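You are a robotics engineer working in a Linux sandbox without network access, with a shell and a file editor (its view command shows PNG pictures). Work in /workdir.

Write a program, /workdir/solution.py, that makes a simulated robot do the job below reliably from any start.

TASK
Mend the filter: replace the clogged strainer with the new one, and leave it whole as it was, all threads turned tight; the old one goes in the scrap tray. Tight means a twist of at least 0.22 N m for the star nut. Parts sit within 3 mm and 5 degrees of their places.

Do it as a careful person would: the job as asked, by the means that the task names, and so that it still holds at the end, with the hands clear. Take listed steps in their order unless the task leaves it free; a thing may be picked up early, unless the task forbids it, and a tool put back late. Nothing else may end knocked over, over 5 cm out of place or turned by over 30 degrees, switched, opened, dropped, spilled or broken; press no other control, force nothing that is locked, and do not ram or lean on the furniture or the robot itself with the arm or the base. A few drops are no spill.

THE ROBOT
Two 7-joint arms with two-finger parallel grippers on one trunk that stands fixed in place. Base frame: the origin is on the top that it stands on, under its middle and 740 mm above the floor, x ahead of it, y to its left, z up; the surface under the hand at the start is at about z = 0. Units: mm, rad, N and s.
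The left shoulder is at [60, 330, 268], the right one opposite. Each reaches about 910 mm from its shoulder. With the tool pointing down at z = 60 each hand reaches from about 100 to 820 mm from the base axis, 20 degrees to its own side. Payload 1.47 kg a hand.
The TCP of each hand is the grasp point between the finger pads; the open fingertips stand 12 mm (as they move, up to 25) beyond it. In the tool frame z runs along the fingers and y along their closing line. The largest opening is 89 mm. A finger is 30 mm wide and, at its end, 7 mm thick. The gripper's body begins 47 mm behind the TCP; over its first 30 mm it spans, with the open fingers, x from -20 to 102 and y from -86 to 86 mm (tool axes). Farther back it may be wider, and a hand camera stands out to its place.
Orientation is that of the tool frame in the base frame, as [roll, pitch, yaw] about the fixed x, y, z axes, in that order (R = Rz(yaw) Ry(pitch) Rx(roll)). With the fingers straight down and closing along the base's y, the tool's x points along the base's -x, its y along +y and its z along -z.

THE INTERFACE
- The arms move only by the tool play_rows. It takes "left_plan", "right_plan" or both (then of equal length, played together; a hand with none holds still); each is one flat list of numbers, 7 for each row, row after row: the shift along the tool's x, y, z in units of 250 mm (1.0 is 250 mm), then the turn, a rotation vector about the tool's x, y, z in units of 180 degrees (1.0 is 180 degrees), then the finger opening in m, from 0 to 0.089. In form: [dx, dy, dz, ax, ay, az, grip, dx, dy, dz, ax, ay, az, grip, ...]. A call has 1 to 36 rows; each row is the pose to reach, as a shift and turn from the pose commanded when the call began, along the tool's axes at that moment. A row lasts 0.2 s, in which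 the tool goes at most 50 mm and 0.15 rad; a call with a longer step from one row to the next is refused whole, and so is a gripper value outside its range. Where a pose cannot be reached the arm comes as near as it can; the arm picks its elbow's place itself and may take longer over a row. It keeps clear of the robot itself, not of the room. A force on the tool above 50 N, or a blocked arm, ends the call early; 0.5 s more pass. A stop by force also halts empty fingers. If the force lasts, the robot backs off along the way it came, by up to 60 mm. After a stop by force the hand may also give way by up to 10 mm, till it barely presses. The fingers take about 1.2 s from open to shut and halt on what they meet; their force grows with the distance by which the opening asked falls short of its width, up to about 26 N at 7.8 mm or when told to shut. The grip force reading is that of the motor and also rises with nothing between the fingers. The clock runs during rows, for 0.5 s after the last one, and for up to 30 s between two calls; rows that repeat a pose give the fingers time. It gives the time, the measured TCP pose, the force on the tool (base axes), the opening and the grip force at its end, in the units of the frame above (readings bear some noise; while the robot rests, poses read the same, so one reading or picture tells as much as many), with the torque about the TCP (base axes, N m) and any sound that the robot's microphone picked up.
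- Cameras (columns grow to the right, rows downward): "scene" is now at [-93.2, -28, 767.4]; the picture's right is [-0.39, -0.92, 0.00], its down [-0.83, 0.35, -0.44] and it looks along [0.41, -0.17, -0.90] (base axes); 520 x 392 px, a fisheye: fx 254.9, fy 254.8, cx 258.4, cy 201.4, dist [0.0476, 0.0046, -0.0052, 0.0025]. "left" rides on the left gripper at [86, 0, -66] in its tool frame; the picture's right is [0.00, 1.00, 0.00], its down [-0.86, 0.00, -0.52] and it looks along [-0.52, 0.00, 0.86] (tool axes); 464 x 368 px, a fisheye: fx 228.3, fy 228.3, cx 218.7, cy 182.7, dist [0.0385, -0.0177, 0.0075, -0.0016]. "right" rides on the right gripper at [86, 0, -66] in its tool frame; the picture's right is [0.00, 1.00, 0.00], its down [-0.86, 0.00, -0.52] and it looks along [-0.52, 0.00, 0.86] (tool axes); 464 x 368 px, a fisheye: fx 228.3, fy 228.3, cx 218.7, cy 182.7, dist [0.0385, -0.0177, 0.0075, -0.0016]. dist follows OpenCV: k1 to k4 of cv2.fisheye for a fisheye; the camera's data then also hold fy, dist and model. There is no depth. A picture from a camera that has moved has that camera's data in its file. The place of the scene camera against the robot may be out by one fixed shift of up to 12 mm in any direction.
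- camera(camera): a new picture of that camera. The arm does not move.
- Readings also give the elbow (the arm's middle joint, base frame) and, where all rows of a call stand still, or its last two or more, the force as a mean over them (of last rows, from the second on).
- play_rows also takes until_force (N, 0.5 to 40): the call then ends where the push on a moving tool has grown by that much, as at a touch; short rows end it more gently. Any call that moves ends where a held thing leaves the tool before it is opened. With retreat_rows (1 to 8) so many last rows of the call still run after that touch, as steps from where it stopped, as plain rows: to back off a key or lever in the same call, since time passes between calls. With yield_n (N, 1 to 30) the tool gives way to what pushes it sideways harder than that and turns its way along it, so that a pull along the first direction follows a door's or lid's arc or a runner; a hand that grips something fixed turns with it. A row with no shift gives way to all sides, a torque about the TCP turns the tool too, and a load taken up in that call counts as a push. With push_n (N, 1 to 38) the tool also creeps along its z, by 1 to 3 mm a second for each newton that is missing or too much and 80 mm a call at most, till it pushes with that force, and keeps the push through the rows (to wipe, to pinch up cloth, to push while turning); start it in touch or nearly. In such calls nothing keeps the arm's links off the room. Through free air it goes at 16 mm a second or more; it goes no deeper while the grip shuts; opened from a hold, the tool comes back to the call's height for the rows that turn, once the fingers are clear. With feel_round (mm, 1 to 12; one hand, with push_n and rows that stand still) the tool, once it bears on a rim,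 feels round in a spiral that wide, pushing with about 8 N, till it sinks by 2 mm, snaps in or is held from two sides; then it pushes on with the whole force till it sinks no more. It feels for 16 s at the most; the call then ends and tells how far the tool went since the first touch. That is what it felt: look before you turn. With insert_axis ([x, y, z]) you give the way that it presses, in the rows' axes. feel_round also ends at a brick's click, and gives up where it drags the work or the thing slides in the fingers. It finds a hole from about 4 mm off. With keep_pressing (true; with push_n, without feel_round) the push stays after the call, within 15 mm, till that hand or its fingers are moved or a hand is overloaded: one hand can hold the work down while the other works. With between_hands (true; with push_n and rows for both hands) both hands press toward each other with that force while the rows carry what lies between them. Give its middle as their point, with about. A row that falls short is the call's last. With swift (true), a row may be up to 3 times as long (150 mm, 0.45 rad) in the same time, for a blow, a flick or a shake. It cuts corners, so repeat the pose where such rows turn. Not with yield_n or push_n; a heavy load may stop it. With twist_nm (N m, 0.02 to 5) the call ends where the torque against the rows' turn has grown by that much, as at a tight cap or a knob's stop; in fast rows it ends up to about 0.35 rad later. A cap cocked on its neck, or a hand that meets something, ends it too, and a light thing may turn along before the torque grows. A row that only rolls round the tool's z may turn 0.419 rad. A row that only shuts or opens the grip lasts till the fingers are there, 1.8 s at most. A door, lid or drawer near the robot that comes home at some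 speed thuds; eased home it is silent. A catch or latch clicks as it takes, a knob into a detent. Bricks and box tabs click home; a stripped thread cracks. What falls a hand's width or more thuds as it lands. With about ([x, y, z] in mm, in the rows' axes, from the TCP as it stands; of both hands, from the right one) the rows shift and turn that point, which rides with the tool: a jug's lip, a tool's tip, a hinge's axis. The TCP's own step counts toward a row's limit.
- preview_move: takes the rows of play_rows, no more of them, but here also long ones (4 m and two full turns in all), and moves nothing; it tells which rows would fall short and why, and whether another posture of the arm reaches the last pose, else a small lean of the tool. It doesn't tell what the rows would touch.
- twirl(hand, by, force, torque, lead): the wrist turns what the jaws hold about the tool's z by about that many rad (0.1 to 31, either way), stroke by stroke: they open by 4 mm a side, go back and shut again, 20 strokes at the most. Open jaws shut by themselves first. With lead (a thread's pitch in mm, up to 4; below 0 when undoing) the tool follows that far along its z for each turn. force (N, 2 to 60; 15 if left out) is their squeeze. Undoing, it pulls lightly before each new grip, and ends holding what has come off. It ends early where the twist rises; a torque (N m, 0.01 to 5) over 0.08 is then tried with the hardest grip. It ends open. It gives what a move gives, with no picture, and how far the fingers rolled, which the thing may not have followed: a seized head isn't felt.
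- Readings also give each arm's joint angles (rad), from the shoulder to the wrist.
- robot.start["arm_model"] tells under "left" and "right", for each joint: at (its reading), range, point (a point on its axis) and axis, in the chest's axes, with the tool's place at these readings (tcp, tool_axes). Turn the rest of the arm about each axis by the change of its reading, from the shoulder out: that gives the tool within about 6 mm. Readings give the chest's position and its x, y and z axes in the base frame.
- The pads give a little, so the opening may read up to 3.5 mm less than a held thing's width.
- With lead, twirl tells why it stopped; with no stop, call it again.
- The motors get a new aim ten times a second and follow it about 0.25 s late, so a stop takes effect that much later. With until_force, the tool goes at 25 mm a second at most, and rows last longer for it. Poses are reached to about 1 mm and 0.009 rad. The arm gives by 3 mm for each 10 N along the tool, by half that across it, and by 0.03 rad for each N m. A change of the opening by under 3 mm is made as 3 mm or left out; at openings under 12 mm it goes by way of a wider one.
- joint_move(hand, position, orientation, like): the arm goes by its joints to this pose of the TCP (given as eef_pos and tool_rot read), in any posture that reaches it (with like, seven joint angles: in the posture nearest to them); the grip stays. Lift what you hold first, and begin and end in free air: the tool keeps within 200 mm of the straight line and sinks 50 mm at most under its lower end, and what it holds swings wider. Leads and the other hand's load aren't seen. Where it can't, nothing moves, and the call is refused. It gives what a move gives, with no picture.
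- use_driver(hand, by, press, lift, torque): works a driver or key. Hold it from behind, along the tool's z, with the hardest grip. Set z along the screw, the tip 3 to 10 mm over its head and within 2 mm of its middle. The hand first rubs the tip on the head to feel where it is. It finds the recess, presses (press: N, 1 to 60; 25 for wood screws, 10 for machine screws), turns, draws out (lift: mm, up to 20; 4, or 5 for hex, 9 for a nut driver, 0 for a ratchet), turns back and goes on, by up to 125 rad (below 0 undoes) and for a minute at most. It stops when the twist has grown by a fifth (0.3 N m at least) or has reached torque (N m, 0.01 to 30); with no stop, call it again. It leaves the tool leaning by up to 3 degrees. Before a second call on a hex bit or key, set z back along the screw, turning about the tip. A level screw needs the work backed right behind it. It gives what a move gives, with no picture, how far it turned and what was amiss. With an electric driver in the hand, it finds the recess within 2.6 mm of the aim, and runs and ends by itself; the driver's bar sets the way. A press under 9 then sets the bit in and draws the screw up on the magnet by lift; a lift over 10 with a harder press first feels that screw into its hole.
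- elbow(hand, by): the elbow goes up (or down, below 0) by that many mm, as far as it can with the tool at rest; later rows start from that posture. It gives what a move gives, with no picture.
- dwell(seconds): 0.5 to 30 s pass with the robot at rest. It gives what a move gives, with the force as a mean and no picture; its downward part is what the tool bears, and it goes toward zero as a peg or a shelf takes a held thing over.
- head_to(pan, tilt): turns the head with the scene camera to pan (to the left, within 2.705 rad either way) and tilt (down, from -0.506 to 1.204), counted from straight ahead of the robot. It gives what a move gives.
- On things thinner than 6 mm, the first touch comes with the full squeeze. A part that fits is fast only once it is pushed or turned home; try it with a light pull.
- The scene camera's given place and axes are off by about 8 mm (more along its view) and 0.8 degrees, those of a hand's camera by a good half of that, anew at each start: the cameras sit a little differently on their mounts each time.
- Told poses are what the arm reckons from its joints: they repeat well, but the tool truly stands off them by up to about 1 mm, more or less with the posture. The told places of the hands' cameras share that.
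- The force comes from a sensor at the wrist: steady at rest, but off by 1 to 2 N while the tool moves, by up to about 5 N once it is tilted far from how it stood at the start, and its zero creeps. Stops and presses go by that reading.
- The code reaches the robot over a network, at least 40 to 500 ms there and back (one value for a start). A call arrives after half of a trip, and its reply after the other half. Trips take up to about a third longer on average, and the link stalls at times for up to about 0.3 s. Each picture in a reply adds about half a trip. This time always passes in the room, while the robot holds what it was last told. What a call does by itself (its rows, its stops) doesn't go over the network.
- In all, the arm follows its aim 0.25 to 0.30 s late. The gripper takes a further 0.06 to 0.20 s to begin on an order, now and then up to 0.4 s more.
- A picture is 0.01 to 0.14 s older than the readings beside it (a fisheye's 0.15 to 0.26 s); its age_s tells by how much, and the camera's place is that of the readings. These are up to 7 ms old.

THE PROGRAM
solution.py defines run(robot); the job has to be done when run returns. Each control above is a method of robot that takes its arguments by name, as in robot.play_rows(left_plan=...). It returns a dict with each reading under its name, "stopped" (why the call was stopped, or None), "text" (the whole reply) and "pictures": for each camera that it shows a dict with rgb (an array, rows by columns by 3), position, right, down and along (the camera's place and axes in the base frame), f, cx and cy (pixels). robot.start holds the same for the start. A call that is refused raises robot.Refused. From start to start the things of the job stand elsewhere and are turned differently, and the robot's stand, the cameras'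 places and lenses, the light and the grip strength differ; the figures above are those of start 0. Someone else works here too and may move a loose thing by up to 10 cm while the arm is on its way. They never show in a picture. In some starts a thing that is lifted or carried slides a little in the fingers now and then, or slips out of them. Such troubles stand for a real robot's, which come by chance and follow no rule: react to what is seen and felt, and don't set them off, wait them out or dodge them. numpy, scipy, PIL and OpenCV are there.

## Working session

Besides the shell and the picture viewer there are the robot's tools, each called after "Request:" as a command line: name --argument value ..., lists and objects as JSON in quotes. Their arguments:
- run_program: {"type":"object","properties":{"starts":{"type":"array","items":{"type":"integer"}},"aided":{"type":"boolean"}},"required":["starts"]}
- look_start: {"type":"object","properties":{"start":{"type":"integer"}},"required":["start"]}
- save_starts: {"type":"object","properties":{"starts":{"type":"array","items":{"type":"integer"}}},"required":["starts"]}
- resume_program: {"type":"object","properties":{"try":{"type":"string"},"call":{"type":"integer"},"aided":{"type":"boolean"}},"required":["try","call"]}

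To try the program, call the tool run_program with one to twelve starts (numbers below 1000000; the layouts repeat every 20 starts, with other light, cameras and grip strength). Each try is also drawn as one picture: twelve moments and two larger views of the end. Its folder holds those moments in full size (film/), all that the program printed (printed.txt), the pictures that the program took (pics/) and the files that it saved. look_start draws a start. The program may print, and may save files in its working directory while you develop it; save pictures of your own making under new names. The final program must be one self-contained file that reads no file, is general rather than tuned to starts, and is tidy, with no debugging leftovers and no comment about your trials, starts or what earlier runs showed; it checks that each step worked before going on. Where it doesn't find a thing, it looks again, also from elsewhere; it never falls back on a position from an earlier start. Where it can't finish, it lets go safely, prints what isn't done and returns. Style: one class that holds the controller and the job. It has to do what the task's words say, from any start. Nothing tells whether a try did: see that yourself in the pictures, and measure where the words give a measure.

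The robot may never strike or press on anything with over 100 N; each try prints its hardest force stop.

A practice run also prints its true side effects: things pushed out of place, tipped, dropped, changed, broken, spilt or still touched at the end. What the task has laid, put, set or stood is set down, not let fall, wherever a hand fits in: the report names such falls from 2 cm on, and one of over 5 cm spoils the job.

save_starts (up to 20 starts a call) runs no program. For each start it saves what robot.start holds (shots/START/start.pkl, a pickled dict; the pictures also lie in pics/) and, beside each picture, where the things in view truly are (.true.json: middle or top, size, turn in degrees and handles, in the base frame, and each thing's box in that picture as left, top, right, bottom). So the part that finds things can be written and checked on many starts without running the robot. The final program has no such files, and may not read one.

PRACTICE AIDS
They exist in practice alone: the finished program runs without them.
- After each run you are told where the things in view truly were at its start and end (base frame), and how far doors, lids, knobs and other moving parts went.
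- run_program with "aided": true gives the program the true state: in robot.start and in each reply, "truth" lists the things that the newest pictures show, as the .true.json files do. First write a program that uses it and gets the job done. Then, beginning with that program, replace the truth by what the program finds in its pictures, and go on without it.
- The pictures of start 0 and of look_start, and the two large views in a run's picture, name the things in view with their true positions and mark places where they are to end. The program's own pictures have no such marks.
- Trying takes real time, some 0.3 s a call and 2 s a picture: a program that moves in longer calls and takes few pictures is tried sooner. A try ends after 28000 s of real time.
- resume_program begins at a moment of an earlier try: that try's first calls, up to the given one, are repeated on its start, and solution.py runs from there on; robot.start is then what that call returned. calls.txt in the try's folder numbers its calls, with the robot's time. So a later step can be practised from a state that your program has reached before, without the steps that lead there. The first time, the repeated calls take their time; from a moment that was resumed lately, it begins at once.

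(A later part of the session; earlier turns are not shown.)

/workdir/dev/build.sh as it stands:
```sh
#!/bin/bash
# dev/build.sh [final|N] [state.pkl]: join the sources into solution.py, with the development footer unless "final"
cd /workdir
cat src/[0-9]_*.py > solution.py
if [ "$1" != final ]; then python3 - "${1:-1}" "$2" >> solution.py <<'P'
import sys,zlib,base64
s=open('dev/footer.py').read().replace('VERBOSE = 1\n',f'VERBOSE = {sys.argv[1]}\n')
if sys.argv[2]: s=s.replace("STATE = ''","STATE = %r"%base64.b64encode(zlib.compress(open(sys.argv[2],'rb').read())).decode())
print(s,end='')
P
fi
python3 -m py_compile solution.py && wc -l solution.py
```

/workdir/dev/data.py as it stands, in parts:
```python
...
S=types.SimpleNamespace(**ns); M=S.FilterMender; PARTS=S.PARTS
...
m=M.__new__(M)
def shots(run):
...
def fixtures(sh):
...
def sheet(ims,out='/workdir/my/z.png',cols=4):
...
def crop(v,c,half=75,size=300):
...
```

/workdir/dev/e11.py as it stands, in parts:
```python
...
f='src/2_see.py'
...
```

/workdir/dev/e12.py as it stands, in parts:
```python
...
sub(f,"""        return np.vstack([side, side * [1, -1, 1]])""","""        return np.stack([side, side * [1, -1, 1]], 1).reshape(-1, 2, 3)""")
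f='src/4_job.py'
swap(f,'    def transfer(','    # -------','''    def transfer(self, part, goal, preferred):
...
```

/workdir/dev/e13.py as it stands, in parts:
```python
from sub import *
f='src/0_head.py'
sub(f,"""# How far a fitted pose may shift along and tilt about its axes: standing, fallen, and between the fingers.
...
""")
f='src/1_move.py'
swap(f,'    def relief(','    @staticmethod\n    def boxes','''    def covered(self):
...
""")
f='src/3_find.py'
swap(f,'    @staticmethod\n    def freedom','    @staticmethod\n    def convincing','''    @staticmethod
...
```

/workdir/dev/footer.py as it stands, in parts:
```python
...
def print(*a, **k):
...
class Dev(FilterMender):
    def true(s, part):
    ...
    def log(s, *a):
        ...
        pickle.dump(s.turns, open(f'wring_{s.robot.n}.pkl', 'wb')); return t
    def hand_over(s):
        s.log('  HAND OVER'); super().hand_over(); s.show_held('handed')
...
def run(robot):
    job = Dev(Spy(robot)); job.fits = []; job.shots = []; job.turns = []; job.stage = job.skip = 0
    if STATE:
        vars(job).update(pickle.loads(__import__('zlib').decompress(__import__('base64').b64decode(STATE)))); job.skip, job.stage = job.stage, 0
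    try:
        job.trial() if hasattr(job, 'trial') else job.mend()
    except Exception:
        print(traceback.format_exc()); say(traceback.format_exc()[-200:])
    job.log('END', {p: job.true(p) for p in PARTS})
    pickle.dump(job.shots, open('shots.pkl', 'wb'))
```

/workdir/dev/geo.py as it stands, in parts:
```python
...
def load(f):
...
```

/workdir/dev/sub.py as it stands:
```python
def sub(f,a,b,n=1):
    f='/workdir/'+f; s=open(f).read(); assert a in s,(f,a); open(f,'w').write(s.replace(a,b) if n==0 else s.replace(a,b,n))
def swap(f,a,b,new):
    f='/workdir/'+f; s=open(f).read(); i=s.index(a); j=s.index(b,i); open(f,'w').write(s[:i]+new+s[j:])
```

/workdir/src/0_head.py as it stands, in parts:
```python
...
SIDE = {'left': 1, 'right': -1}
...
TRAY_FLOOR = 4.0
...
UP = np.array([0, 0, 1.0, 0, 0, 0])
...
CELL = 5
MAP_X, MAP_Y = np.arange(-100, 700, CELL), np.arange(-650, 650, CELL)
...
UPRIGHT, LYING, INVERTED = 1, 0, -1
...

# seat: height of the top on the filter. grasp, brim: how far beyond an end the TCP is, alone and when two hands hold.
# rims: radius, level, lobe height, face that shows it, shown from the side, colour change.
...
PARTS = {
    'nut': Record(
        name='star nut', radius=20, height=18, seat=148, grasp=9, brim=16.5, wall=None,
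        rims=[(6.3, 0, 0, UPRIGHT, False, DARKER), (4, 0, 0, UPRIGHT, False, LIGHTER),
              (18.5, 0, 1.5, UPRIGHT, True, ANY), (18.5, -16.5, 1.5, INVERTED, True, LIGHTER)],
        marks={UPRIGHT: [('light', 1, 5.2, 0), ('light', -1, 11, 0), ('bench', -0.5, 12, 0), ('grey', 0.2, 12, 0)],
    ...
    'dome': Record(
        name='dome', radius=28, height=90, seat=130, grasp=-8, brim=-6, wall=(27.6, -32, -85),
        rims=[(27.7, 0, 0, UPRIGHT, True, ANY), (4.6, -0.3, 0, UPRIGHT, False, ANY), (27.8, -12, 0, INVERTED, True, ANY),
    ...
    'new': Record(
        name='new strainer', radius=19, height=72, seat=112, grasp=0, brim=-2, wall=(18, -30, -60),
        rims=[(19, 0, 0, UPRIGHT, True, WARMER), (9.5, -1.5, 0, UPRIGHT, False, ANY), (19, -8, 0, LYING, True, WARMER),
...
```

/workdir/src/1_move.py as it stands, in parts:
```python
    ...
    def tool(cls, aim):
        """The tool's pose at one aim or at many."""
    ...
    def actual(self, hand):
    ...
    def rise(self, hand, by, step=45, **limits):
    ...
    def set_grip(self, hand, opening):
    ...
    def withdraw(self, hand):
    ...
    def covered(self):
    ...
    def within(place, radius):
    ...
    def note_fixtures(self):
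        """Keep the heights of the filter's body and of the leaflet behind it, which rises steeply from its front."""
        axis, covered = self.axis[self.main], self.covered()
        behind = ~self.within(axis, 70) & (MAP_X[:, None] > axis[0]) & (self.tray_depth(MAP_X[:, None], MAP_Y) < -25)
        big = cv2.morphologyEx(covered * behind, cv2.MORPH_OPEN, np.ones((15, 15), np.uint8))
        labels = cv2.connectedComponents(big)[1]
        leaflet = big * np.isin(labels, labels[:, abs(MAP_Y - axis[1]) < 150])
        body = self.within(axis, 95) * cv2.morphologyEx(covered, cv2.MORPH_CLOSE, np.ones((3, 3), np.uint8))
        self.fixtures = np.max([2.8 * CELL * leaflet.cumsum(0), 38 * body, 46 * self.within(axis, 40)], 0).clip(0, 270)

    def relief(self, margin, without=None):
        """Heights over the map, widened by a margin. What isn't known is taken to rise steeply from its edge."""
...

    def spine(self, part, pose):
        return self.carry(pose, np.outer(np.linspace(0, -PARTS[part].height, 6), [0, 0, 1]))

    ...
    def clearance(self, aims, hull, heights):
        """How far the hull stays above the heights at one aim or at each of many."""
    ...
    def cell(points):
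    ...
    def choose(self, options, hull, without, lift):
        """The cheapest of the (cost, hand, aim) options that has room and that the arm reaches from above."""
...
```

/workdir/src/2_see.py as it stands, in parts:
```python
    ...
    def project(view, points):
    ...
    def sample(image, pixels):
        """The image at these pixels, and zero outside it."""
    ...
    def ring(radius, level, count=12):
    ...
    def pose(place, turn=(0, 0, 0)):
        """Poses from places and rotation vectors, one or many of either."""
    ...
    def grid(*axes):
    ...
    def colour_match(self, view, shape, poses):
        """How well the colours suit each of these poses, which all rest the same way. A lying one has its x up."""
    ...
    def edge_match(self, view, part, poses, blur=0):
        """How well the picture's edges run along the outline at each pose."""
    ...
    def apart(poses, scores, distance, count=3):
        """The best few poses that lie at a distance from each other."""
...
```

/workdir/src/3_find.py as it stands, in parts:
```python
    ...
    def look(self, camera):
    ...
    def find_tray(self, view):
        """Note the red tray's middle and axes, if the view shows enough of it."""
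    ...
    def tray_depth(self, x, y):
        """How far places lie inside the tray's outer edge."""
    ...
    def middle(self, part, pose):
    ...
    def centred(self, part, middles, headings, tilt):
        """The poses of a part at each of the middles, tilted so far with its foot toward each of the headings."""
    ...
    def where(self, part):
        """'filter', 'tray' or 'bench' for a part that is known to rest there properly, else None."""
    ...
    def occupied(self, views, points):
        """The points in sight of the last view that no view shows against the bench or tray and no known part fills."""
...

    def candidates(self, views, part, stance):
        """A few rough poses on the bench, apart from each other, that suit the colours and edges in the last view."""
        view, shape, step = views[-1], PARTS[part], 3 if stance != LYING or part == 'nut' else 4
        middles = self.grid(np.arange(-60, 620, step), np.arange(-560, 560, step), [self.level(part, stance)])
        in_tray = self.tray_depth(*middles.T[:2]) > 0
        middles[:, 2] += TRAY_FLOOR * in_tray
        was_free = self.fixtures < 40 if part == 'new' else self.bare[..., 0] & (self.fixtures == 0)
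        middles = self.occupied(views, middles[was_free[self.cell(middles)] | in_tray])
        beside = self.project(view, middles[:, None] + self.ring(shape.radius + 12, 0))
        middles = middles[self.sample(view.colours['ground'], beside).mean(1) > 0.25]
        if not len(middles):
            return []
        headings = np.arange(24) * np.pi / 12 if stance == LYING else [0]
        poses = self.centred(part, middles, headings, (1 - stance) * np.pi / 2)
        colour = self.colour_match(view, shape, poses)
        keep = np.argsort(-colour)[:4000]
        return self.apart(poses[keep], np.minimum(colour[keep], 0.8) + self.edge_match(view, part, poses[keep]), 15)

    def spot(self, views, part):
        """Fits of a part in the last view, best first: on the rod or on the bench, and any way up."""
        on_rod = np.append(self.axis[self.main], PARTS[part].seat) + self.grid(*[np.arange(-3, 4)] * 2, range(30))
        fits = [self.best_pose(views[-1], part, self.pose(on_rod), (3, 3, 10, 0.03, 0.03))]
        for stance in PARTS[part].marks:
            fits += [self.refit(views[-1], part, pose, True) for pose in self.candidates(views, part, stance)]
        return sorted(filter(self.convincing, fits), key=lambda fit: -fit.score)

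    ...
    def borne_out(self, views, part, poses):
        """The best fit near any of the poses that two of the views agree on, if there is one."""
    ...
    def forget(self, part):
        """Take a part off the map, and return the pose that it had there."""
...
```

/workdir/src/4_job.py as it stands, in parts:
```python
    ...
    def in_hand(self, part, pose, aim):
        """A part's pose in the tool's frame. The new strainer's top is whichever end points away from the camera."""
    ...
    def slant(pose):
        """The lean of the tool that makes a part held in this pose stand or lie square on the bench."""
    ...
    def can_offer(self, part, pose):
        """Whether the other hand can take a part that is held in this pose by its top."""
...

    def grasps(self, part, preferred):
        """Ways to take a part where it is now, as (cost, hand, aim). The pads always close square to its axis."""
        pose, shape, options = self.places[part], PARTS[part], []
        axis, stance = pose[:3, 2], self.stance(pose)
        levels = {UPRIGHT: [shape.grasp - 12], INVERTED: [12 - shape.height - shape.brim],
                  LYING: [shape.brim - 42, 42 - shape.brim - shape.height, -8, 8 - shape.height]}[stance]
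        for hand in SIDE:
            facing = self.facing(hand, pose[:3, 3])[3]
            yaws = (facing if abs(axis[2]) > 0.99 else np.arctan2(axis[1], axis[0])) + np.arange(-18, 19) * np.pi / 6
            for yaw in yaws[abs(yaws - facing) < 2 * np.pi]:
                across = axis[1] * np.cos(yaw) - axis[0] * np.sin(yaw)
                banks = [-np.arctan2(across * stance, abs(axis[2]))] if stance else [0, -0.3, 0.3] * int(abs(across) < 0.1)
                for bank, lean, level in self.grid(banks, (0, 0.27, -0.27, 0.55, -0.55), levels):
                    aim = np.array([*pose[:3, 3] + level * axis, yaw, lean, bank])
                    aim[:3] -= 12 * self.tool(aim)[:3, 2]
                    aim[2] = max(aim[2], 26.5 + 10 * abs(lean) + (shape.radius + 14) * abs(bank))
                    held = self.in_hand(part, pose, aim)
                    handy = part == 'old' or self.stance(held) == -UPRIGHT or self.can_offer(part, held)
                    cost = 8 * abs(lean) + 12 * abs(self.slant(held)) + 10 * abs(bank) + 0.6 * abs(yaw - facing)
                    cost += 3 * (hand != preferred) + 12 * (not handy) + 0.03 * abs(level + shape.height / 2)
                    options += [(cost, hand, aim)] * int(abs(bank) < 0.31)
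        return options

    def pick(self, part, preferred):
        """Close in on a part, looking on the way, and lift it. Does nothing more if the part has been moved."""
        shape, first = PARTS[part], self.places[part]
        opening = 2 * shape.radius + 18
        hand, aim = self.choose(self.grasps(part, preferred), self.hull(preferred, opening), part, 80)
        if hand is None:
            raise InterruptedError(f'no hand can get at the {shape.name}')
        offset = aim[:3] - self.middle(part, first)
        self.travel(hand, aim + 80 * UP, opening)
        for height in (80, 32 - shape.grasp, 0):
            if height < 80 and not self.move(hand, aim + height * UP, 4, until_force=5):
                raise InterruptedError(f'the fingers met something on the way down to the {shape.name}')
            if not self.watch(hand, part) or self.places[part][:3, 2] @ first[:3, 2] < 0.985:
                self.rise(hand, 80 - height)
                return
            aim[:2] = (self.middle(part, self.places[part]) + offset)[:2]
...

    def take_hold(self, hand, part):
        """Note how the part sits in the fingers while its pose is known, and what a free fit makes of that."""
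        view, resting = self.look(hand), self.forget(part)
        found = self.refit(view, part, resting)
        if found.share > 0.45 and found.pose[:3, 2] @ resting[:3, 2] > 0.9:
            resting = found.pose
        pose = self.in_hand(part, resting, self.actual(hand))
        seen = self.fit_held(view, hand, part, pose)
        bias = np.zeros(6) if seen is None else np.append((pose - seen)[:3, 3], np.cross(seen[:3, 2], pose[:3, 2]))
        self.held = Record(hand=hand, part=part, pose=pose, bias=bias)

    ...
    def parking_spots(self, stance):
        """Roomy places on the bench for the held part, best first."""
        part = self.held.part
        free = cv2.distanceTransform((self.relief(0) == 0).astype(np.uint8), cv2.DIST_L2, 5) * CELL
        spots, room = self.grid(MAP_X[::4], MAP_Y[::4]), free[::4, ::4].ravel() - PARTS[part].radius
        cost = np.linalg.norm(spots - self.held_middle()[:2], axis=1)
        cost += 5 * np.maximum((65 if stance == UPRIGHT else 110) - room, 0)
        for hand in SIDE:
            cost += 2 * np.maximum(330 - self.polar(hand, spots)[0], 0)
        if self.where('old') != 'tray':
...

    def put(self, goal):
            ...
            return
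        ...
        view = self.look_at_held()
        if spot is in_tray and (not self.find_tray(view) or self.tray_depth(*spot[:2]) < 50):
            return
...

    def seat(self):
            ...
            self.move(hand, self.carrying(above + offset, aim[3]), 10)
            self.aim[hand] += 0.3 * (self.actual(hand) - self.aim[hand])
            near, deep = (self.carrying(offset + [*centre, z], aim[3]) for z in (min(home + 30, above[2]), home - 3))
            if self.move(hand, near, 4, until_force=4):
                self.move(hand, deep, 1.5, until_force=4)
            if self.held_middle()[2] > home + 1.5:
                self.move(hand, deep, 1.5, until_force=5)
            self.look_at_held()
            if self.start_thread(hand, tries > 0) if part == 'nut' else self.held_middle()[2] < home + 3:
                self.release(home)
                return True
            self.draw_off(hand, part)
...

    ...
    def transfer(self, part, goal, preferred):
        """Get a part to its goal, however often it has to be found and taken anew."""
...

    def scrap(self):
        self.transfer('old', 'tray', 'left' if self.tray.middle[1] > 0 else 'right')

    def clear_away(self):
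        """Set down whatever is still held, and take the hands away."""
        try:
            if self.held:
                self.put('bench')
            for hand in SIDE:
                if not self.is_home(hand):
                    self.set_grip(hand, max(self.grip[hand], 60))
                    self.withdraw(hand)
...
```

```bash
cd /workdir && mkdir -p old/src_030 && cp src/* old/src_030/ && cd dev && python3 - <<'E'
from sub import *
sub('src/4_job.py',"if spot is in_tray and (not self.find_tray(view) or self.tray_depth(*spot[:2]) < 50):","if spot is in_tray and self.find_tray(view) and self.tray_depth(*spot[:2]) < 50:")
swap('src/4_job.py',"    def scrap(self):","    def clear_away",'''    def scrap(self):
        """Take the clogged strainer to the tray, and again if a look from afar shows that the tray is elsewhere."""
        preferred = 'left' if self.tray.middle[1] > 0 else 'right'
        self.transfer('old', 'tray', preferred)
        for hand in SIDE:
            self.withdraw(hand)
        self.find_tray(self.look('scene'))
        if self.where('old') != 'tray':
            self.transfer('old', 'tray', preferred)

''')
sub('src/1_move.py',"""            self.aim[hand] += 0.3 * (self.actual(hand) - self.aim[hand])

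    @staticmethod
    def other""","""            self.aim[hand] += 0.3 * (self.actual(hand) - self.aim[hand])
        elbow = self.readings[hand + '_elbow'][2]
        if elbow < 330:
            self.readings = self.robot.elbow(hand=hand, by=460 - elbow)

    @staticmethod
    def other""")
swap('src/3_find.py',"    def candidates(self","    def spot(self",'''    def candidates(self, views, part, stance):
        """A few rough poses on the bench, apart from each other, that suit the colours and edges in the last view."""
        view, shape, step = views[-1], PARTS[part], 3 if stance != LYING or part == 'nut' else 4
        level = self.level(part, stance) + stance * shape.core
        cores = self.grid(np.arange(-90, 620, step), np.arange(-560, 560, step), [level])
        cores[:, 2] += TRAY_FLOOR * (self.tray_depth(*cores.T[:2]) > 0)
        cores = self.occupied(views, cores[self.fixtures[self.cell(cores)] < 60])
        beside = self.project(view, cores[:, None] + self.ring(shape.radius + 12, 0))
        cores = cores[self.sample(view.colours['ground'], beside).mean(1) > 0.2]
        if not len(cores):
            return []
        headings = np.arange(24) * np.pi / 12 if stance == LYING else [0]
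        poses = self.centred(part, cores, headings, (1 - stance) * np.pi / 2) @ self.pose([0, 0, -shape.core])
        middles = self.middle(part, poses)
        was_free = self.fixtures < 40 if part == 'new' else self.bare[..., 0] & (self.fixtures == 0)
        poses = poses[was_free[self.cell(middles)] | (self.tray_depth(*middles.T[:2]) > 0)]
        if not len(poses):
            return []
        colour = self.colour_match(view, shape, poses)
        keep = np.argsort(-colour)[:4000]
        return self.apart(poses[keep], np.minimum(colour[keep], 0.8) + self.edge_match(view, part, poses[keep]), 15)

''')
sub('src/0_head.py',"seat=148, grasp=9,","seat=148, core=0, grasp=9,")
sub('src/0_head.py',"seat=130, grasp=-8,","seat=130, core=39, grasp=-8,")
sub('src/0_head.py',"seat=112, grasp=0,","seat=112, core=0, grasp=0,",0)
sub('src/0_head.py',"# seat: height of the top on the filter. grasp, brim: how far beyond an end the TCP is, alone and when two hands hold.","# seat: height of the top on the filter. core: how far above the middle lies a point that can't be seen through.\n# grasp, brim: how far beyond an end the TCP is, alone and when two hands hold.")
E
grep -n "dome" ../runs/030_start31/log.txt | grep -n "FOUND\|INJ\|Trying\|Gave\|search" | cut -c1-200 | head -30; (time python3 t20.py 030_start31 dome 425 470) 2>&1 | cut -c1-230
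```

```text
8:39:#153 t=273   INJECTED DROP dome [307.08  90.42 235.3    0.     0.     0.  ]
11:47:#164 t=288   search dome 0.6
14:50:#172 t=302   FOUND dome [378.5 282.8  44.9] 180.0 0.67 0.47 true (379 282 46 t179 y-70)
25:88:#264 t=465   search dome 0.6
28:91:#273 t=480   FOUND dome [ 335.4 -148.8   45.1] 0.0 0.62 0.88 true (336 -149 45 t0 y-86)
31:125:#341 t=575   search dome 0.6
34:128:#350 t=592   FOUND dome [ 334.9 -149.2   45.1] 0.0 0.7 0.88 true (336 -149 45 t0 y-86)
40:155:#425 t=735   INJECTED DROP dome [317.98 -68.99 232.58   0.     0.    -0.  ]
43:159:#428 t=741   search dome 0.6
72:188:#556 t=969   search dome 0.5
85:201:#609 t=1071   FOUND dome [358.6  -2.   27. ] 89.0 0.6 0.44 true (360 -2 28 t90 y-15)
86:207:Trying again: no hand can get at the dome.
89:210:#620 t=1091   search dome 0.6
118:239:#747 t=1330   search dome 0.5
158:279:Gave up because the dome is nowhere to be seen. Not done: put the dome back, put the star nut back, tighten the star nut.
432 ([360.0, -2.0, 28.0], 90) ['[ 515. -156.   28.] t90 0.61/0.68'] None 2.9s
436 ([360.0, -2.0, 28.0], 90) ['[-23. -72.  28.] t90 0.47/0.70', '[343.   2.  28.] t90 0.47/0.65'] None 2.5s
440 ([360.0, -2.0, 28.0], 90) ['[372.  17.  28.] t90 0.67/0.75', '[378.  37.  28.] t90 0.56/0.62', '[360. -18.  28.] t90 0.48/0.65'] None 2.8s
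444 ([360.0, -2.0, 28.0], 90) ['[365.  25.  28.] t90 0.57/0.55', '[355. -11.  28.] t90 0.47/0.67', '[349.  33.  28.] t90 0.48/0.55'] None 3.0s
449 ([360.0, -2.0, 28.0], 90) ['[365.  -4.  28.] t90 0.45/0.75'] FOUND [360.  -2.  28.] t89 0.73/0.42 2.4s
454 ([360.0, -2.0, 28.0], 90) ['[358.  -2.  28.] t90 0.67/0.64', '[384.   5.  28.] t90 0.57/0.79', '[68. -1. 45.] t0 0.47/0.68'] FOUND [359.  -2.  28.] t90 0.60/0.72 2.9s
458 ([360.0, -2.0, 28.0], 90) ['[343.   8.  28.] t90 0.50/0.80', '[367.  21.  28.] t90 0.51/0.75'] None 2.7s
462 ([360.0, -2.0, 28.0], 90) ['[360.  -2.  28.] t90 0.66/0.57'] FOUND [359.  -2.  28.] t90 0.75/0.45 2.4s
467 ([360.0, -2.0, 28.0], 90) ['[359.  30.  28.] t90 0.51/0.73'] None 2.7s

real	0m26.982s
user	0m25.973s
sys	0m2.191s
```

```bash
cd /workdir/dev && cat > t22.py <<'E'
from data import *
sh=shots('030_start31'); fixtures(sh); ims=[]
for s in sh:
    if s.get('spot') and s['n'] in (432,440,444,449,454,462,458,467):
        v=view(s); ims.append(crop(v,(360,-2,28),90,240))
sheet(ims)
E
python3 t22.py; (time python3 t16.py) 2>&1 | cut -c1-200
```

```text
15 nut [121. 137.] 9.0 0 | [3, 3] [2, 2]F2/t0/0.85/0.51 [1, 14]F2/t0/0.92/0.42 [1, 1]F1/t0/0.92/0.43 [1, 1]F1/t0/0.93/0.57 13s
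15 dome [-38.  87.] 31.0 94 | [2, 2] [3, 3]F2/t92/0.60/0.75 [280] [3, 3]F1/t92/0.86/0.75 [2, 2]F1/t93/0.88/0.74 14s
15 new [-103.   11.] 19.0 90 | [1, 1] [1]F1/t90/0.60/0.81 [1, 1]F1/t90/0.70/0.69 [1, 0]F1/t90/0.78/0.99 [1, 1]F1/t90/0.80/1.00 10s
15 old [-157. -183.] 19.0 90 | [1, 1] [] [1, 1]F1/t90/0.82/1.13 [1, 9]F1/t90/0.81/1.13 [0, 1]F1/t90/0.81/1.13 8s
16 nut [-1968.   182.] -720.0 90 | [2168, 2168] [] [2185, 2184] [] [2205, 2214] 19s
16 dome [-11.  19.] 133.0 38 | [57, 118] [389, 384] [55] []F1/t38/0.91/0.93 [379]F1/t38/0.90/0.90 22s
17 nut [-143.  -30.] 9.0 180 | [2, 2] [1, 1]F2/t180/0.70/0.84 [2, 15]F2/t180/0.76/0.95 [17, 1]F2/t180/0.83/0.74 [2, 2]F2/t180/0.83/0.74 14s
17 dome [30. -5.] 138.0 47 | [59, 112] [329, 331] [] [339]F0/t47/0.84/0.50 [131, 343]F0/t47/0.84/0.68 21s
18 nut [ 33. -26.] 164.0 0 | [215, 215] [229, 229]F229/t180/0.67/0.92 [216, 216]F230/t180/0.75/0.67 [230, 230]F230/t180/0.70/1.07 [230, 230]F230/t180/0.70/1.07 13s
18 dome [135. 167.] 28.0 90 | [] [220] [3]F5/t90/0.57/0.60 [220] [1]F2/t90/0.65/0.94 17s
18 new [183. 110.] 36.0 54 | [] [] [] [] [] 17s
18 old [77. 96.] 19.0 90 | [3, 2] [2, 8]F1/t90/0.62/0.74 [0, 0]F1/t90/0.87/0.95 [1, 1]F1/t89/0.88/0.85 [1, 1]F1/t89/0.88/0.85 10s
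19 nut [-23. -18.] 164.0 0 | [399] [] [157, 157] [264] [294, 294] 20s
20 nut [146.  94.] 9.0 0 | [1, 1] [1, 1]F1/t0/0.89/0.41 [1, 1]F1/t0/0.96/0.36 [1, 1]F1/t0/0.95/0.45 [2, 2]F1/t0/0.93/0.45 14s
20 dome [ 39. 119.] 28.0 90 | [2, 2] [229, 149] [2, 2]F2/t89/0.63/0.78 [1, 2]F1/t89/0.69/0.92 [2, 2]F2/t89/0.73/0.93 13s
20 new [-1862.   153.] -721.0 90 | [] [] [] [] [] 16s
20 old [-70. 258.] 19.0 90 | [1, 1] [0, 12] [192] [1, 1]F0/t90/0.76/1.11 [] 10s
21 nut [82. 17.] 19.0 90 | [179] [163, 157] [2, 2] [13, 8] [1, 121]F1/t89/0.70/0.60 12s
21 dome [   8. -113.] 28.0 90 | [2, 2] [1, 1]F2/t89/0.82/1.00 [1, 1]F1/t90/0.78/0.98 [107, 100] [1, 1]F1/t89/0.85/1.00 11s
21 new [-72. 134.] 19.0 90 | [9, 8] [] [3, 3]F2/t91/0.73/0.67 [1, 2]F2/t91/0.75/0.66 [1, 1]F2/t91/0.77/0.79 6s
21 old [  37. -108.] 18.0 90 | [2] [2, 18] [1, 9]F2/t90/0.80/1.03 [2, 2]F1/t90/0.87/1.20 [2, 29]F1/t90/0.87/1.20 5s
22 nut [-80.  27.] 9.0 0 | [1, 1] [0, 0]F0/t0/0.93/0.47 [109, 109] [1, 1]F1/t0/0.82/0.66 [0, 1]F1/t0/0.86/0.63 7s
22 dome [116. -35.] 28.0 90 | [1, 13] [1, 1]F1/t90/0.60/0.74 [0, 0]F0/t90/0.77/0.83 [1, 12]F1/t89/0.83/0.84 [1, 1]F1/t89/0.82/0.85 8s
22 new [119.  51.] 19.0 90 | [1, 0] [1]F1/t90/0.59/0.91 [1, 1]F1/t90/0.60/0.94 [1, 1]F1/t90/0.57/0.85 [1, 1]F1/t89/0.76/1.00 5s
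22 old [ 139. -144.] 19.0 90 | [29] [1, 0] [0, 0]F0/t90/0.62/1.11 [1, 1]F0/t90/0.69/1.18 [2, 2]F1/t90/0.69/1.18 5s
23 nut [ 5. 10.] 146.0 31 | [140, 140] [148, 155] [160] [149, 159]F1/t30/0.91/0.54 []F0/t30/0.91/0.53 11s
24 nut [ 159. -244.] 9.0 0 | [1, 547] [1, 1]F1/t0/0.90/0.35 [] [1, 1]F0/t0/0.94/0.33 [] 10s
24 dome [98.  4.] 28.0 90 | [1, 1] [1, 27] [1, 1]F1/t89/0.73/1.00 [1, 1]F1/t89/0.81/1.00 [1, 18]F1/t89/0.80/1.00 9s
24 old [  62. -119.] 19.0 90 | [1, 1] [0, 1]F1/t90/0.87/0.62 [1, 1]F1/t89/0.79/1.15 [0, 15]F1/t90/0.84/1.12 [6, 1]F1/t90/0.85/1.11 6s

real	5m56.926s
user	6m13.720s
sys	0m18.065s
```

View /workdir/my/z.png

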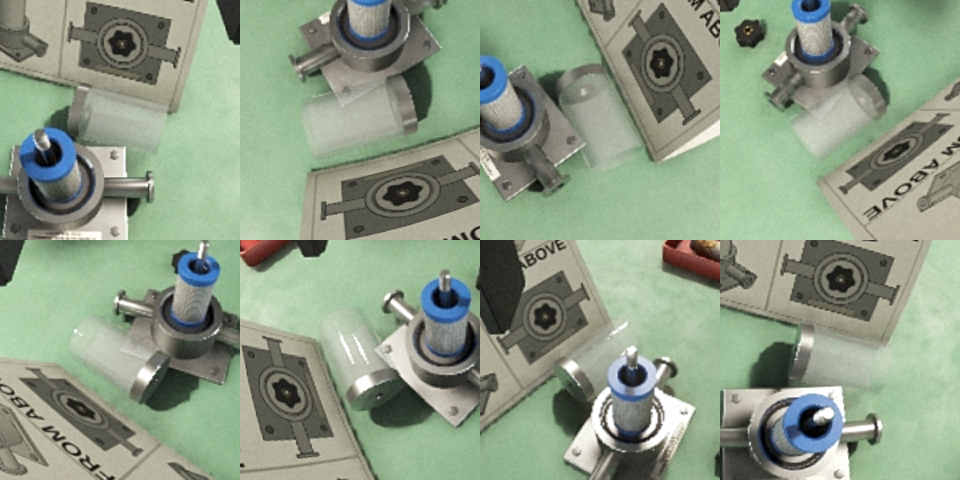

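```bash
cd /workdir/dev && python3 - <<'E'
from sub import *
sub('src/4_job.py','''        if hand is None:
            raise InterruptedError(f'no hand can get at the {shape.name}')
        offset''','''        if hand is None:
            return self.drag_out(part, preferred)
        offset''')
sub('src/4_job.py','''    def take_hold(self''','''    def ways_out(self, part):
        """Shifts along the bench that would give a part more room, best first."""
        radius, spine = PARTS[part].radius, self.spine(part, self.places[part])
        ways = np.vstack([self.ring(length, 0, 24) for length in (35, 70, 105)])
        room = self.room(part)[self.cell(spine + np.linspace(0, ways, 8)[:, :, None])]
        squeeze = (np.minimum(room[0], radius) - room).max((0, 2))
        worth = np.minimum(room[-1], radius + 40).mean(1) - 4 * squeeze - 0.1 * np.linalg.norm(ways, axis=1)
        return ways[np.argsort(-worth)[:8]]

    def drag_out(self, part, preferred):
        """Set the fingertips astride a part that is too hemmed in to be taken, and slide it into the open."""
        shape, pose = PARTS[part], self.places[part]
        middle, gap = self.middle(part, pose), shape.radius
        top = middle[2] + abs(pose[2, 2]) * shape.height / 2 + 0.87 * shape.radius * np.hypot(*pose[:2, 2])
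        options = [(cost, hand, aim) for cost, hand, aim in self.grasps(part, preferred) if aim[5] == 0]
        for _, _, aim in options:
            aim[:3] = [*middle[:2], top + 15 * abs(aim[4])] - 24 * self.tool(aim)[:3, 2]
        hull, heights = self.hull(preferred, gap), self.relief(0, part)
        for way in self.ways_out(part):
            way = np.append(way, [0, 0, 0])
            hand, aim = self.choose([(cost, hand, aim) for cost, hand, aim in options if self.clearance(
                np.linspace(aim, aim + way, 4), hull, heights).min() > 0], hull, part, 40)
            if hand:
                break
        else:
            raise InterruptedError(f'no hand can get at the {shape.name}')
        self.travel(hand, aim + 40 * UP, gap)
        self.move(hand, aim + 8 * UP, 4, until_force=3)
        if not self.move(hand, aim - 10 * UP, 1.5, until_force=3):
            self.move(hand, self.aim[hand] + way, 4, push_n=5)
            self.aim[hand] = self.actual(hand)
        self.rise(hand, 10, 2)
        self.forget(part)
        self.last_seen[part] = self.actual(hand)[:2]

    def take_hold(self''')
sub('src/4_job.py','''        free = cv2.distanceTransform((self.relief(0) == 0).astype(np.uint8), cv2.DIST_L2, 5) * CELL
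        spots, room = self.grid(MAP_X[::4], MAP_Y[::4]), free[::4, ::4].ravel() - PARTS[part].radius''','''        spots, room = self.grid(MAP_X[::4], MAP_Y[::4]), self.room()[::4, ::4].ravel() - PARTS[part].radius''')
sub('src/1_move.py','''    def spine(self''','''    def room(self, without=None):
        """How far each cell of the map lies from anything that stands on the bench."""
        return CELL * cv2.distanceTransform((self.relief(0, without) == 0).astype(np.uint8), cv2.DIST_L2, 5)

    def spine(self''')
E
cat > t23.py <<'E'
from data import *
cases=pickle.load(open('/workdir/my/found.pkl','rb')); ims=[]
sh=shots('030_start31'); fixtures(sh); s=[s for s in sh if s['n']==609][0]; view(s); del m.tool,m.actual
pl={p:q for p,q in m.places.items()}; 
vs=[view(s) for s in sh if s.get('spot') and s['n'] in (449,454,462)]; f=m.borne_out(vs,'dome',[x.pose for x in m.spot(vs,'dome')]); del m.tool,m.actual; pl['dome']=f.pose
cases.append((31,'dome',f.pose,pl,m.bare.copy(),m.fixtures.copy(),dict(m.axis),dict(vars(m.tray))))
pickle.dump(cases,open('/workdir/my/found2.pkl','wb'))
E
python3 t23.py
cat > t24.py <<'E'
from data import *
cases=pickle.load(open('/workdir/my/found2.pkl','rb')); ims=[]
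class Stop(Exception): pass
for r,part,pose,places,bare,fx,axis,tray in cases:
    m.places,m.bare,m.fixtures,m.axis,m.tray,m.held,m.main=dict(places),bare,fx,axis,S.Record(**tray),None,'left'
    m.reaches=lambda *a:True
    hand,aim=m.choose(m.grasps(part,'left'),m.hull('left',2*PARTS[part].radius+18),part,80)
    if hand: continue
    got={}
    def travel(h,a,g): got['aim']=(h,a)
    def move(h,a,st,**k):
        if 'push_n' in k: got['way']=a-m.aim[h]; raise Stop
        m.aim={h:a}; return st>2
    m.travel,m.move=travel,move
    try: m.drag_out(part,'left')
    except Stop: pass
    except InterruptedError as e: print(e)
    print(r,part,m.middle(part,pose),pose[:3,2],got,m.ways_out(part)[0])
    im=cv2.cvtColor((m.relief(0,part).clip(0,120)*1.6+(m.relief(0,part)>0)*40).astype(np.uint8),cv2.COLOR_GRAY2BGR); im=cv2.resize(im,None,fx=5,fy=5,interpolation=cv2.INTER_NEAREST)
    P=lambda p:(int(p[1]+652),int(p[0]+102))
    for w,c in ((0,(0,0,255)),(got.get('way',np.zeros(3))[:3],(0,255,0))):
        for p in m.spine(part,pose): cv2.circle(im,P(p+w),PARTS[part].radius,c,1)
    if 'way' in got:
        m.places[part]=m.pose(got['way'][:3])@pose; print('   then',m.choose(m.grasps(part,'left'),m.hull('left',2*PARTS[part].radius+18),part,80))
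    c=P(m.middle(part,pose)); ims.append(im[c[1]-150:c[1]+150,c[0]-150:c[0]+150][::-1,::-1].copy())
sheet(ims,cols=3)
E
time python3 t24.py
```

```text
no hand can get at the star nut
21 nut [371.81 118.48  20.02] [ 0.97 -0.25  0.01] {} [-27.18 101.42   0.  ]
22 dome [406.71  65.15  27.69] [ 0.69 -0.72  0.01] {'aim': ('right', array([406.71,  65.15, 116.46,  -0.8 ,   0.  ,   0.  ])), 'way': array([  0., 105.,   0.,   0.,   0.,   0.])} [  0. 105.   0.]
   then ('left', array([381.04, 196.8 ,  39.35,   5.48,   0.  ,   0.  ]))
no hand can get at the clogged strainer
22 old [429.4  -43.79  18.78] [-0.05 -1.    0.  ] {} [-67.61 -18.12   0.  ]
24 dome [388.03  53.42  27.52] [1.   0.08 0.01] {'aim': ('left', array([394.41,  53.92, 119.57,   0.08,  -0.27,   0.  ])), 'way': array([  27.18, -101.42,    0.  ,    0.  ,    0.  ,    0.  ])} [  27.18 -101.42    0.  ]
   then ('left', array([412.21, -48.23,  39.48,   0.08,   0.  ,   0.  ]))
31 dome [359.25  -2.01  27.85] [0.27 0.96 0.  ] {'aim': ('left', array([359.25,  -2.01, 116.37,   1.3 ,   0.  ,   0.  ])), 'way': array([  0., -35.,   0.,   0.,   0.,   0.])} [ -0. -35.   0.]
   then ('left', array([346.  , -71.74,  39.19,   1.3 ,   0.  ,  -0.3 ]))
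real	0m9.153s
user	0m8.863s
sys	0m0.536s
```

View /workdir/my/z.png

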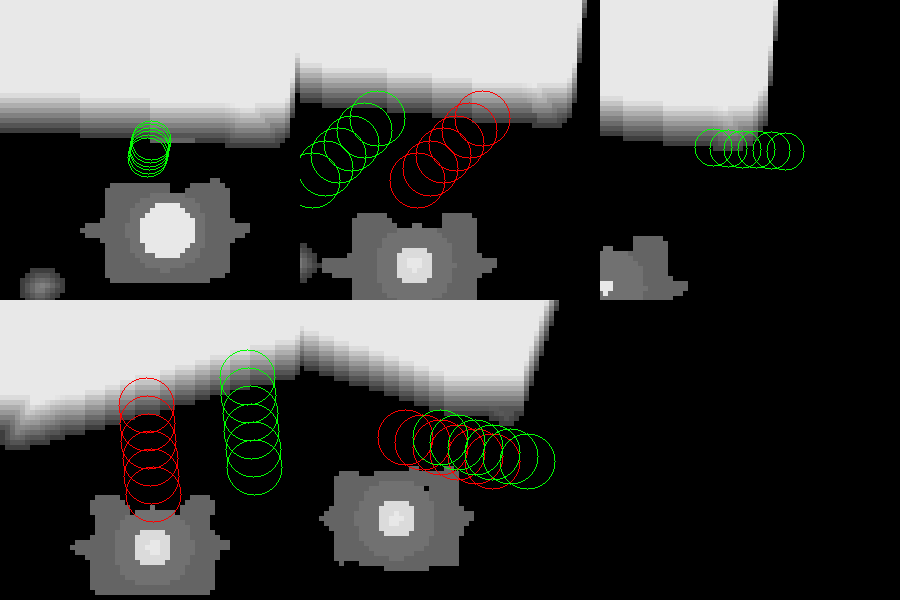

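```bash
cd /workdir/dev && cat > t25.py <<'E'
from data import *
for run in ['028_start15','028_start17','028_start18','028_start20','028_start21','028_start22','028_start24','029_start28','030_start30','030_start31']:
    sh=shots(run); s=[s for s in sh if 'bare' in s][0]; view(s)
    t=[t for q in sh[:3] for t in q['truth'] if 'leaf' in t['name'] or 'sheet' in t['name'] or 'card' in t['name']]
    if not t: print([t['name'] for t in sh[0]['truth']]); break
    t=t[0]
    if run.endswith('15'): print(t)
    a=np.radians(t['yaw']); out=[]
    for cov in (m.covered(), cv2.medianBlur((~m.bare[...,0]).astype(np.uint8),3)):
        m.covered=lambda:cov; m.note_fixtures(); del m.covered
        fx=m.fixtures*~m.within(m.axis['left'],95)
        X,Y=np.meshgrid(S.MAP_X-t['centre'][0],S.MAP_Y-t['centre'][1],indexing='ij')
        u,w=X*np.cos(a)+Y*np.sin(a),-X*np.sin(a)+Y*np.cos(a)
        if abs(np.cos(a))<0.7: u,w=w*np.sign(-np.sin(a)),u
        else: u=u*np.sign(np.cos(a))
        out.append([int(u[(fx>0)&(abs(w-k)<6)].min()) for k in (-120,-60,0,60,120)])
    print(run,t['centre'],t['size'],t['yaw'],out)
E
python3 t25.py
```

```text
{'name': 'leaflet', 'centre': [537.0, 158.0, 133.0], 'size': [420.0, 193.0, 265.0], 'yaw': -85.0, 'tilt': 0, 'foot_top_z': [0.0, 265.0]}
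028_start15 [537.0, 158.0, 133.0] [420.0, 193.0, 265.0] -85.0 [[-107, -107, -107, -107, -108], [-92, -92, -92, -93, -93]]
028_start17 [541.0, 166.0, 133.0] [420.0, 193.0, 265.0] -97.0 [[-101, -99, -101, -99, -102], [-96, -94, -96, -94, -92]]
028_start18 [522.0, 102.0, 133.0] [420.0, 193.0, 265.0] -93.0 [[-108, -110, -112, -109, -105], [-93, -95, -97, -94, -95]]
028_start20 [512.0, 32.0, 133.0] [420.0, 193.0, 265.0] -89.0 [[-100, -101, -102, -103, -109], [-90, -91, -92, -93, -94]]
028_start21 [485.0, 185.0, 133.0] [420.0, 193.0, 265.0] -94.0 [[-98, -99, -95, -96, -96], [-88, -89, -90, -96, -92]]
028_start22 [548.0, 149.0, 133.0] [420.0, 193.0, 265.0] -95.0 [[-99, -98, -98, -98, -103], [-94, -93, -93, -93, -93]]
028_start24 [532.0, 19.0, 133.0] [420.0, 193.0, 265.0] -74.0 [[-98, -99, -99, -98, -99], [-93, -95, -95, -93, -94]]
029_start28 [546.0, -2.0, 133.0] [420.0, 193.0, 265.0] -80.0 [[-101, -97, -98, -98, -98], [-90, -87, -87, -88, -88]]
030_start30 [483.0, 124.0, 133.0] [420.0, 193.0, 265.0] -109.0 [[-100, -98, -99, -100, -100], [-97, -97, -98, -97, -95]]
030_start31 [533.0, 103.0, 133.0] [420.0, 193.0, 265.0] -107.0 [[-98, -98, -98, -99, -101], [-92, -93, -93, -95, -96]]
```

```bash
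cd /workdir/dev && python3 - <<'E'
from sub import *
swap('src/4_job.py','    def grasps(self','    def pick(self','''    def grasps(self, part, preferred, shallow=False):
        """Ways to take a part where it is now, as (cost, hand, aim). A shallow one pinches it with the very tips."""
        pose, shape, options = self.places[part], PARTS[part], []
        axis, stance = pose[:3, 2], self.stance(pose)
        levels = {UPRIGHT: [shape.grasp - 12], INVERTED: [12 - shape.height - shape.brim],
                  LYING: [shape.brim - 42, 42 - shape.brim - shape.height, -8, 8 - shape.height]}[stance]
        back = 12 + shallow * (7 if stance else 12 + shape.radius / 2)
        for hand in SIDE:
            facing = self.facing(hand, pose[:3, 3])[3]
            yaws = (facing if abs(axis[2]) > 0.99 else np.arctan2(axis[1], axis[0])) + np.arange(-18, 19) * np.pi / 6
            for yaw in yaws[abs(yaws - facing) < 2 * np.pi]:
                across = axis[1] * np.cos(yaw) - axis[0] * np.sin(yaw)
                if not (stance or abs(across) < 0.1 or shallow and part == 'nut'):
                    continue
                banks = [-np.arctan2(across * stance, abs(axis[2]))] if stance else [0, -0.3, 0.3, -0.6, 0.6]
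                for bank, lean, level in self.grid(banks, (0, 0.27, -0.27, 0.55, -0.55), levels):
                    if abs(bank) > 0.31 + 0.3 * shallow or level < -shape.height or level > 0:
                        continue
                    aim = np.array([*pose[:3, 3] + level * axis, yaw, lean, bank])
                    aim[:3] -= back * self.tool(aim)[:3, 2]
                    aim[2] = max(aim[2], 26.5 + 10 * abs(lean) + (shape.radius + 14) * abs(bank))
                    held = self.in_hand(part, pose, aim)
                    handy = part == 'old' or self.stance(held) == -UPRIGHT or self.can_offer(part, held)
                    cost = 8 * abs(lean) + 12 * abs(self.slant(held)) + 10 * abs(bank) + 0.6 * abs(yaw - facing)
                    cost += 3 * (hand != preferred) + 12 * (not handy) + 0.03 * abs(level + shape.height / 2)
                    options.append((cost, hand, aim))
        return options

''')
sub('src/4_job.py',"if abs(bank) > 0.31 + 0.3 * shallow or level < -shape.height or level > 0:","if abs(bank) > 0.31 + 0.3 * shallow:")
swap('src/4_job.py','    def drag_out(self','    def take_hold(self','''    def drag_out(self, part, preferred):
        """Pinch a part that is too hemmed in to be taken, slide it into the open and leave it there."""
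        opening = 2 * PARTS[part].radius + 4
        options, hull, heights = self.grasps(part, preferred, True), self.hull(preferred, opening), self.relief(0, part)
        aims = np.reshape([aim for _, _, aim in options], (-1, 6))
        for way in self.ways_out(part):
            free = np.min([self.clearance(aims + share * way, hull, heights) for share in (0.3, 0.6, 1)], 0) > 0
            hand, aim = self.choose([options[index] for index in np.flatnonzero(free)], hull, part, 80)
            if hand:
                break
        else:
            raise InterruptedError(f'no hand can get at the {PARTS[part].name}')
        self.travel(hand, aim + 80 * UP, opening)
        back = np.append(-12 * self.tool(aim)[:3, 2], [0, 0, 0])
        if self.move(hand, aim + back, 4, until_force=4):
            self.move(hand, aim, 2, until_force=3)
            self.set_grip(hand, 0)
            self.move(hand, self.aim[hand] + way, 4, until_force=8)
            self.set_grip(hand, opening + 4)
        self.move(hand, self.aim[hand] + back, 4)
        self.forget(part)
        self.last_seen[part] = self.actual(hand)[:2]

''')
sub('src/4_job.py',"return ways[np.argsort(-worth)[:8]]","return np.pad(ways[np.argsort(-worth)[:8]], ((0, 0), (0, 3)))")
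sub('src/1_move.py',"""        big = cv2.morphologyEx(covered * behind,""","""        hidden = cv2.medianBlur((~self.bare[..., 0]).astype(np.uint8), 3)
        big = cv2.morphologyEx(hidden * behind,""")
sub('dev/t24.py',"    m.reaches=lambda *a:True","    m.reaches=lambda *a:True; m.note_fixtures(); m.set_grip=lambda *a:0")
sub('dev/t24.py',"if 'push_n' in k:","if k.get('until_force')==8:")
sub('dev/t24.py',"return st>2","return True")
sub('dev/t24.py',"    if hand: continue","    if hand and r not in (21,22,24,31): continue\n    print('direct',r,part,hand,aim)\n    if hand: continue")
E
grep -n "covered" ../src/*.py; time python3 t24.py
```

```text
../src/1_move.py:172:    def covered(self):
../src/1_move.py:181:        axis, covered = self.axis[self.main], self.covered()
../src/1_move.py:187:        body = self.within(axis, 95) * cv2.morphologyEx(covered, cv2.MORPH_CLOSE, np.ones((3, 3), np.uint8))
../src/1_move.py:195:        heights = np.minimum(2.8 * CELL * cv2.distanceTransform(self.covered(), cv2.DIST_L2, 5), 270)
direct 21 nut None None
no hand can get at the star nut
21 nut [371.81 118.48  20.02] [ 0.97 -0.25  0.01] {} [-27.18 101.42   0.     0.     0.     0.  ]
direct 21 dome left [294.55 -11.77  41.8    4.85  -0.27   0.3 ]
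direct 21 new left [224.37 232.81  31.56   2.69   0.     0.  ]
direct 21 old left [321.97   1.58  36.4    1.72   0.    -0.3 ]
direct 22 nut left [210.63 126.99  26.96   0.     0.     0.  ]
direct 22 dome None None
22 dome [406.71  65.15  27.69] [ 0.69 -0.72  0.01] {'aim': ('right', array([381.81, 106.61, 142.34,  -0.8 ,   0.27,  -0.3 ])), 'way': array([  0., 105.,   0.,   0.,   0.,   0.])} [  0. 105.   0.   0.   0.   0.]
   then ('left', array([381.04, 196.8 ,  39.35,   5.48,   0.  ,   0.  ]))
direct 22 new left [399.61 183.94  41.9    4.93   0.55   0.3 ]
direct 22 old None None
22 old [429.4  -43.79  18.78] [-0.05 -1.    0.  ] {'aim': ('left', array([409.1 , -70.8 , 126.47,   1.52,   0.  ,  -0.6 ])), 'way': array([-67.61, -18.12,   0.  ,   0.  ,   0.  ,   0.  ])} [-67.61 -18.12   0.     0.     0.     0.  ]
   then ('left', array([362.19, -53.92,  30.77,   1.52,   0.  ,   0.  ]))
direct 24 nut left [ 448.9  -193.63   26.98    0.52    0.     -0.  ]
direct 24 dome left [388.49  50.03  41.8    0.08  -0.27   0.3 ]
direct 24 old left [344.35 -71.23  30.39   0.2    0.     0.  ]
direct 31 dome None None
31 dome [359.25  -2.01  27.85] [0.27 0.96 0.  ] {'aim': ('left', array([349.42, -37.69, 145.72,   1.3 ,   0.  ,   0.  ])), 'way': array([ -27.18, -101.42,    0.  ,    0.  ,    0.  ,    0.  ])} [ -27.18 -101.42    0.      0.      0.      0.  ]
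   then ('left', array([ 331.27, -106.33,   39.84,    1.3 ,    0.  ,    0.  ]))
real	0m18.289s
user	0m16.778s
sys	0m1.800s
```

```bash
cd /workdir && ls runs/030_start31/state_* && sed -n 424,432p runs/030_start31/calls.txt | cut -c1-150 && sed -n 150,162p runs/030_start31/log.txt | cut -c1-200 && sed -n 200,208p runs/030_start31/log.txt | cut -c1-200
```

```text
runs/030_start31/state_136.pkl
runs/030_start31/state_225.pkl
runs/030_start31/state_311.pkl
runs/030_start31/state_404.pkl
runs/030_start31/state_68.pkl
424 733.0 s play_rows
425 735.3 s play_rows
426 738.0 s dwell
427 739.1 s play_rows
428 740.9 s play_rows
429 741.1 s preview_move
430 742.1 s play_rows
431 743.3 s dwell
432 743.5 s camera
#417 t=724   watch dome l [ 336.5  -148.4    45.31] 0.0 (0.75, 0.91) true (336 -149 45 t0 y-86)
#421 t=729   hold dome [ 0.69  0.6  -8.82] [-0.02 -0.04] mid [ 336.39 -147.68   45.42] true (336 -149 45 t0 y-86) gap 56.0 27.3 F [-0.02  0.44  0.23] [(0.78, 0.86), (0.51, 0.29), (0.79, 0.86)]
#421 t=729     bias [-0.03  0.    0.07 -0.02 -0.11  0.  ]
#423 t=731   choose left [290.21  50.1  230.18   0.     0.     0.  ] elbows [123.0, 173.0, 512.9] [-7.0, -604.1, 362.9]
   #425 t=735.3 stopped:  | heard: thud
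#425 t=735   INJECTED DROP dome [317.98 -68.99 232.58   0.     0.    -0.  ]
Trying again: drop.
#425 t=735 RECOVER {'nut': '(181 26 9 t0 y-91)', 'dome': '(360 -2 28 t90 y-15)', 'new': '(289 50 76 t180 y-55)', 'old': '(321 -302 23 t90 y-108)'}
#428 t=741    then {'nut': '(181 26 9 t0 y-91)', 'dome': '(360 -2 28 t90 y-15)', 'new': '(289 50 76 t180 y-55)', 'old': '(321 -302 23 t90 y-108)'}
#428 t=741   search dome 0.6
#432 t=743   spot dome l [300.6  10.1 234.9   0. ] [] true (360 -2 28 t90 y-15)
#436 t=750   spot dome l [277.6   7.2 234.9   1.3] [] true (360 -2 28 t90 y-15)
#440 t=758   spot dome l [328.2  27.5 234.8   2.6] [([372.0, 17.0, 28.0], 90, 0.67), ([383.0, 13.0, 28.0], 90, 0.6)] true (360 -2 28 t90 y-15)
#609 t=1071   spot dome r [ 219.8 -100.   235.2   -0. ] [([358.0, -3.0, 28.0], 90, 0.51)] true (360 -2 28 t90 y-15)
#609 t=1071   FOUND dome [358.6  -2.   27. ] 89.0 0.6 0.44 true (360 -2 28 t90 y-15)
#609 t=1071   search nut 0.6
#613 t=1077   spot nut r [180.   25.7 235.   -0. ] [([180.0, 25.0, 9.0], 0, 0.83), ([180.0, 25.0, 9.0], 0, 0.83)] true (181 26 9 t0 y-91)
#617 t=1084   spot nut r [152.2  60.7 235.   -0.9] [([180.0, 25.0, 9.0], 0, 0.87), ([180.0, 25.0, 9.0], 0, 0.85)] true (181 26 9 t0 y-91)
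#617 t=1084   FOUND nut [180.   25.4   9. ] 0.0 0.83 0.56 true (181 26 9 t0 y-91)
#617 t=1084   choose None None elbows [-53.9, 219.1, 520.1] [260.9, -351.0, 487.2]
Trying again: no hand can get at the dome.
#617 t=1084 RECOVER {'nut': '(181 26 9 t0 y-91)', 'dome': '(360 -2 28 t90 y-15)', 'new': '(289 50 76 t180 y-55)', 'old': '(321 -302 23 t90 y-108)'}
```

```bash
cd /workdir/dev && python3 - <<'E'
from sub import *
sub('dev/footer.py',"; job.skip, job.stage = job.stage, 0\n","""; job.skip, job.stage = job.stage, 0
        for h in SIDE:
            if abs(job.actual(h) - job.aim[h]).max() > 3: job.aim[h] = job.actual(h); job.grip[h] = job.readings[h + '_finger_gap']
""")
sub('dev/footer.py',"    def hand_over(s):","""    def drag_out(s, part, *a):
        s.log('  DRAG', part, s.true(part), s.true('leaflet')); super().drag_out(part, *a); s.log('  dragged', s.true(part), s.true('leaflet'))
    def hand_over(s):""")
import pickle,numpy as np
s=pickle.load(open('/workdir/runs/030_start31/state_404.pkl','rb')); print(s['aim'],s['stage'])
s['places'].pop('dome'); s['last_seen']['dome']=np.array([318,-40.]); pickle.dump(s,open('/workdir/my/state_31.pkl','wb'))
E
cd .. && dev/build.sh 2 my/state_31.pkl
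```

```text
{'left': array([ 3.00210000e+02,  4.50120000e+02,  3.39760000e+02,  8.63331122e-01,
        0.00000000e+00, -4.77796077e-04]), 'right': array([2.87598424e+02, 5.00044820e+01, 1.55500000e+02, 0.00000000e+00,
       1.85478312e-02, 0.00000000e+00])} 5
1426 solution.py
```

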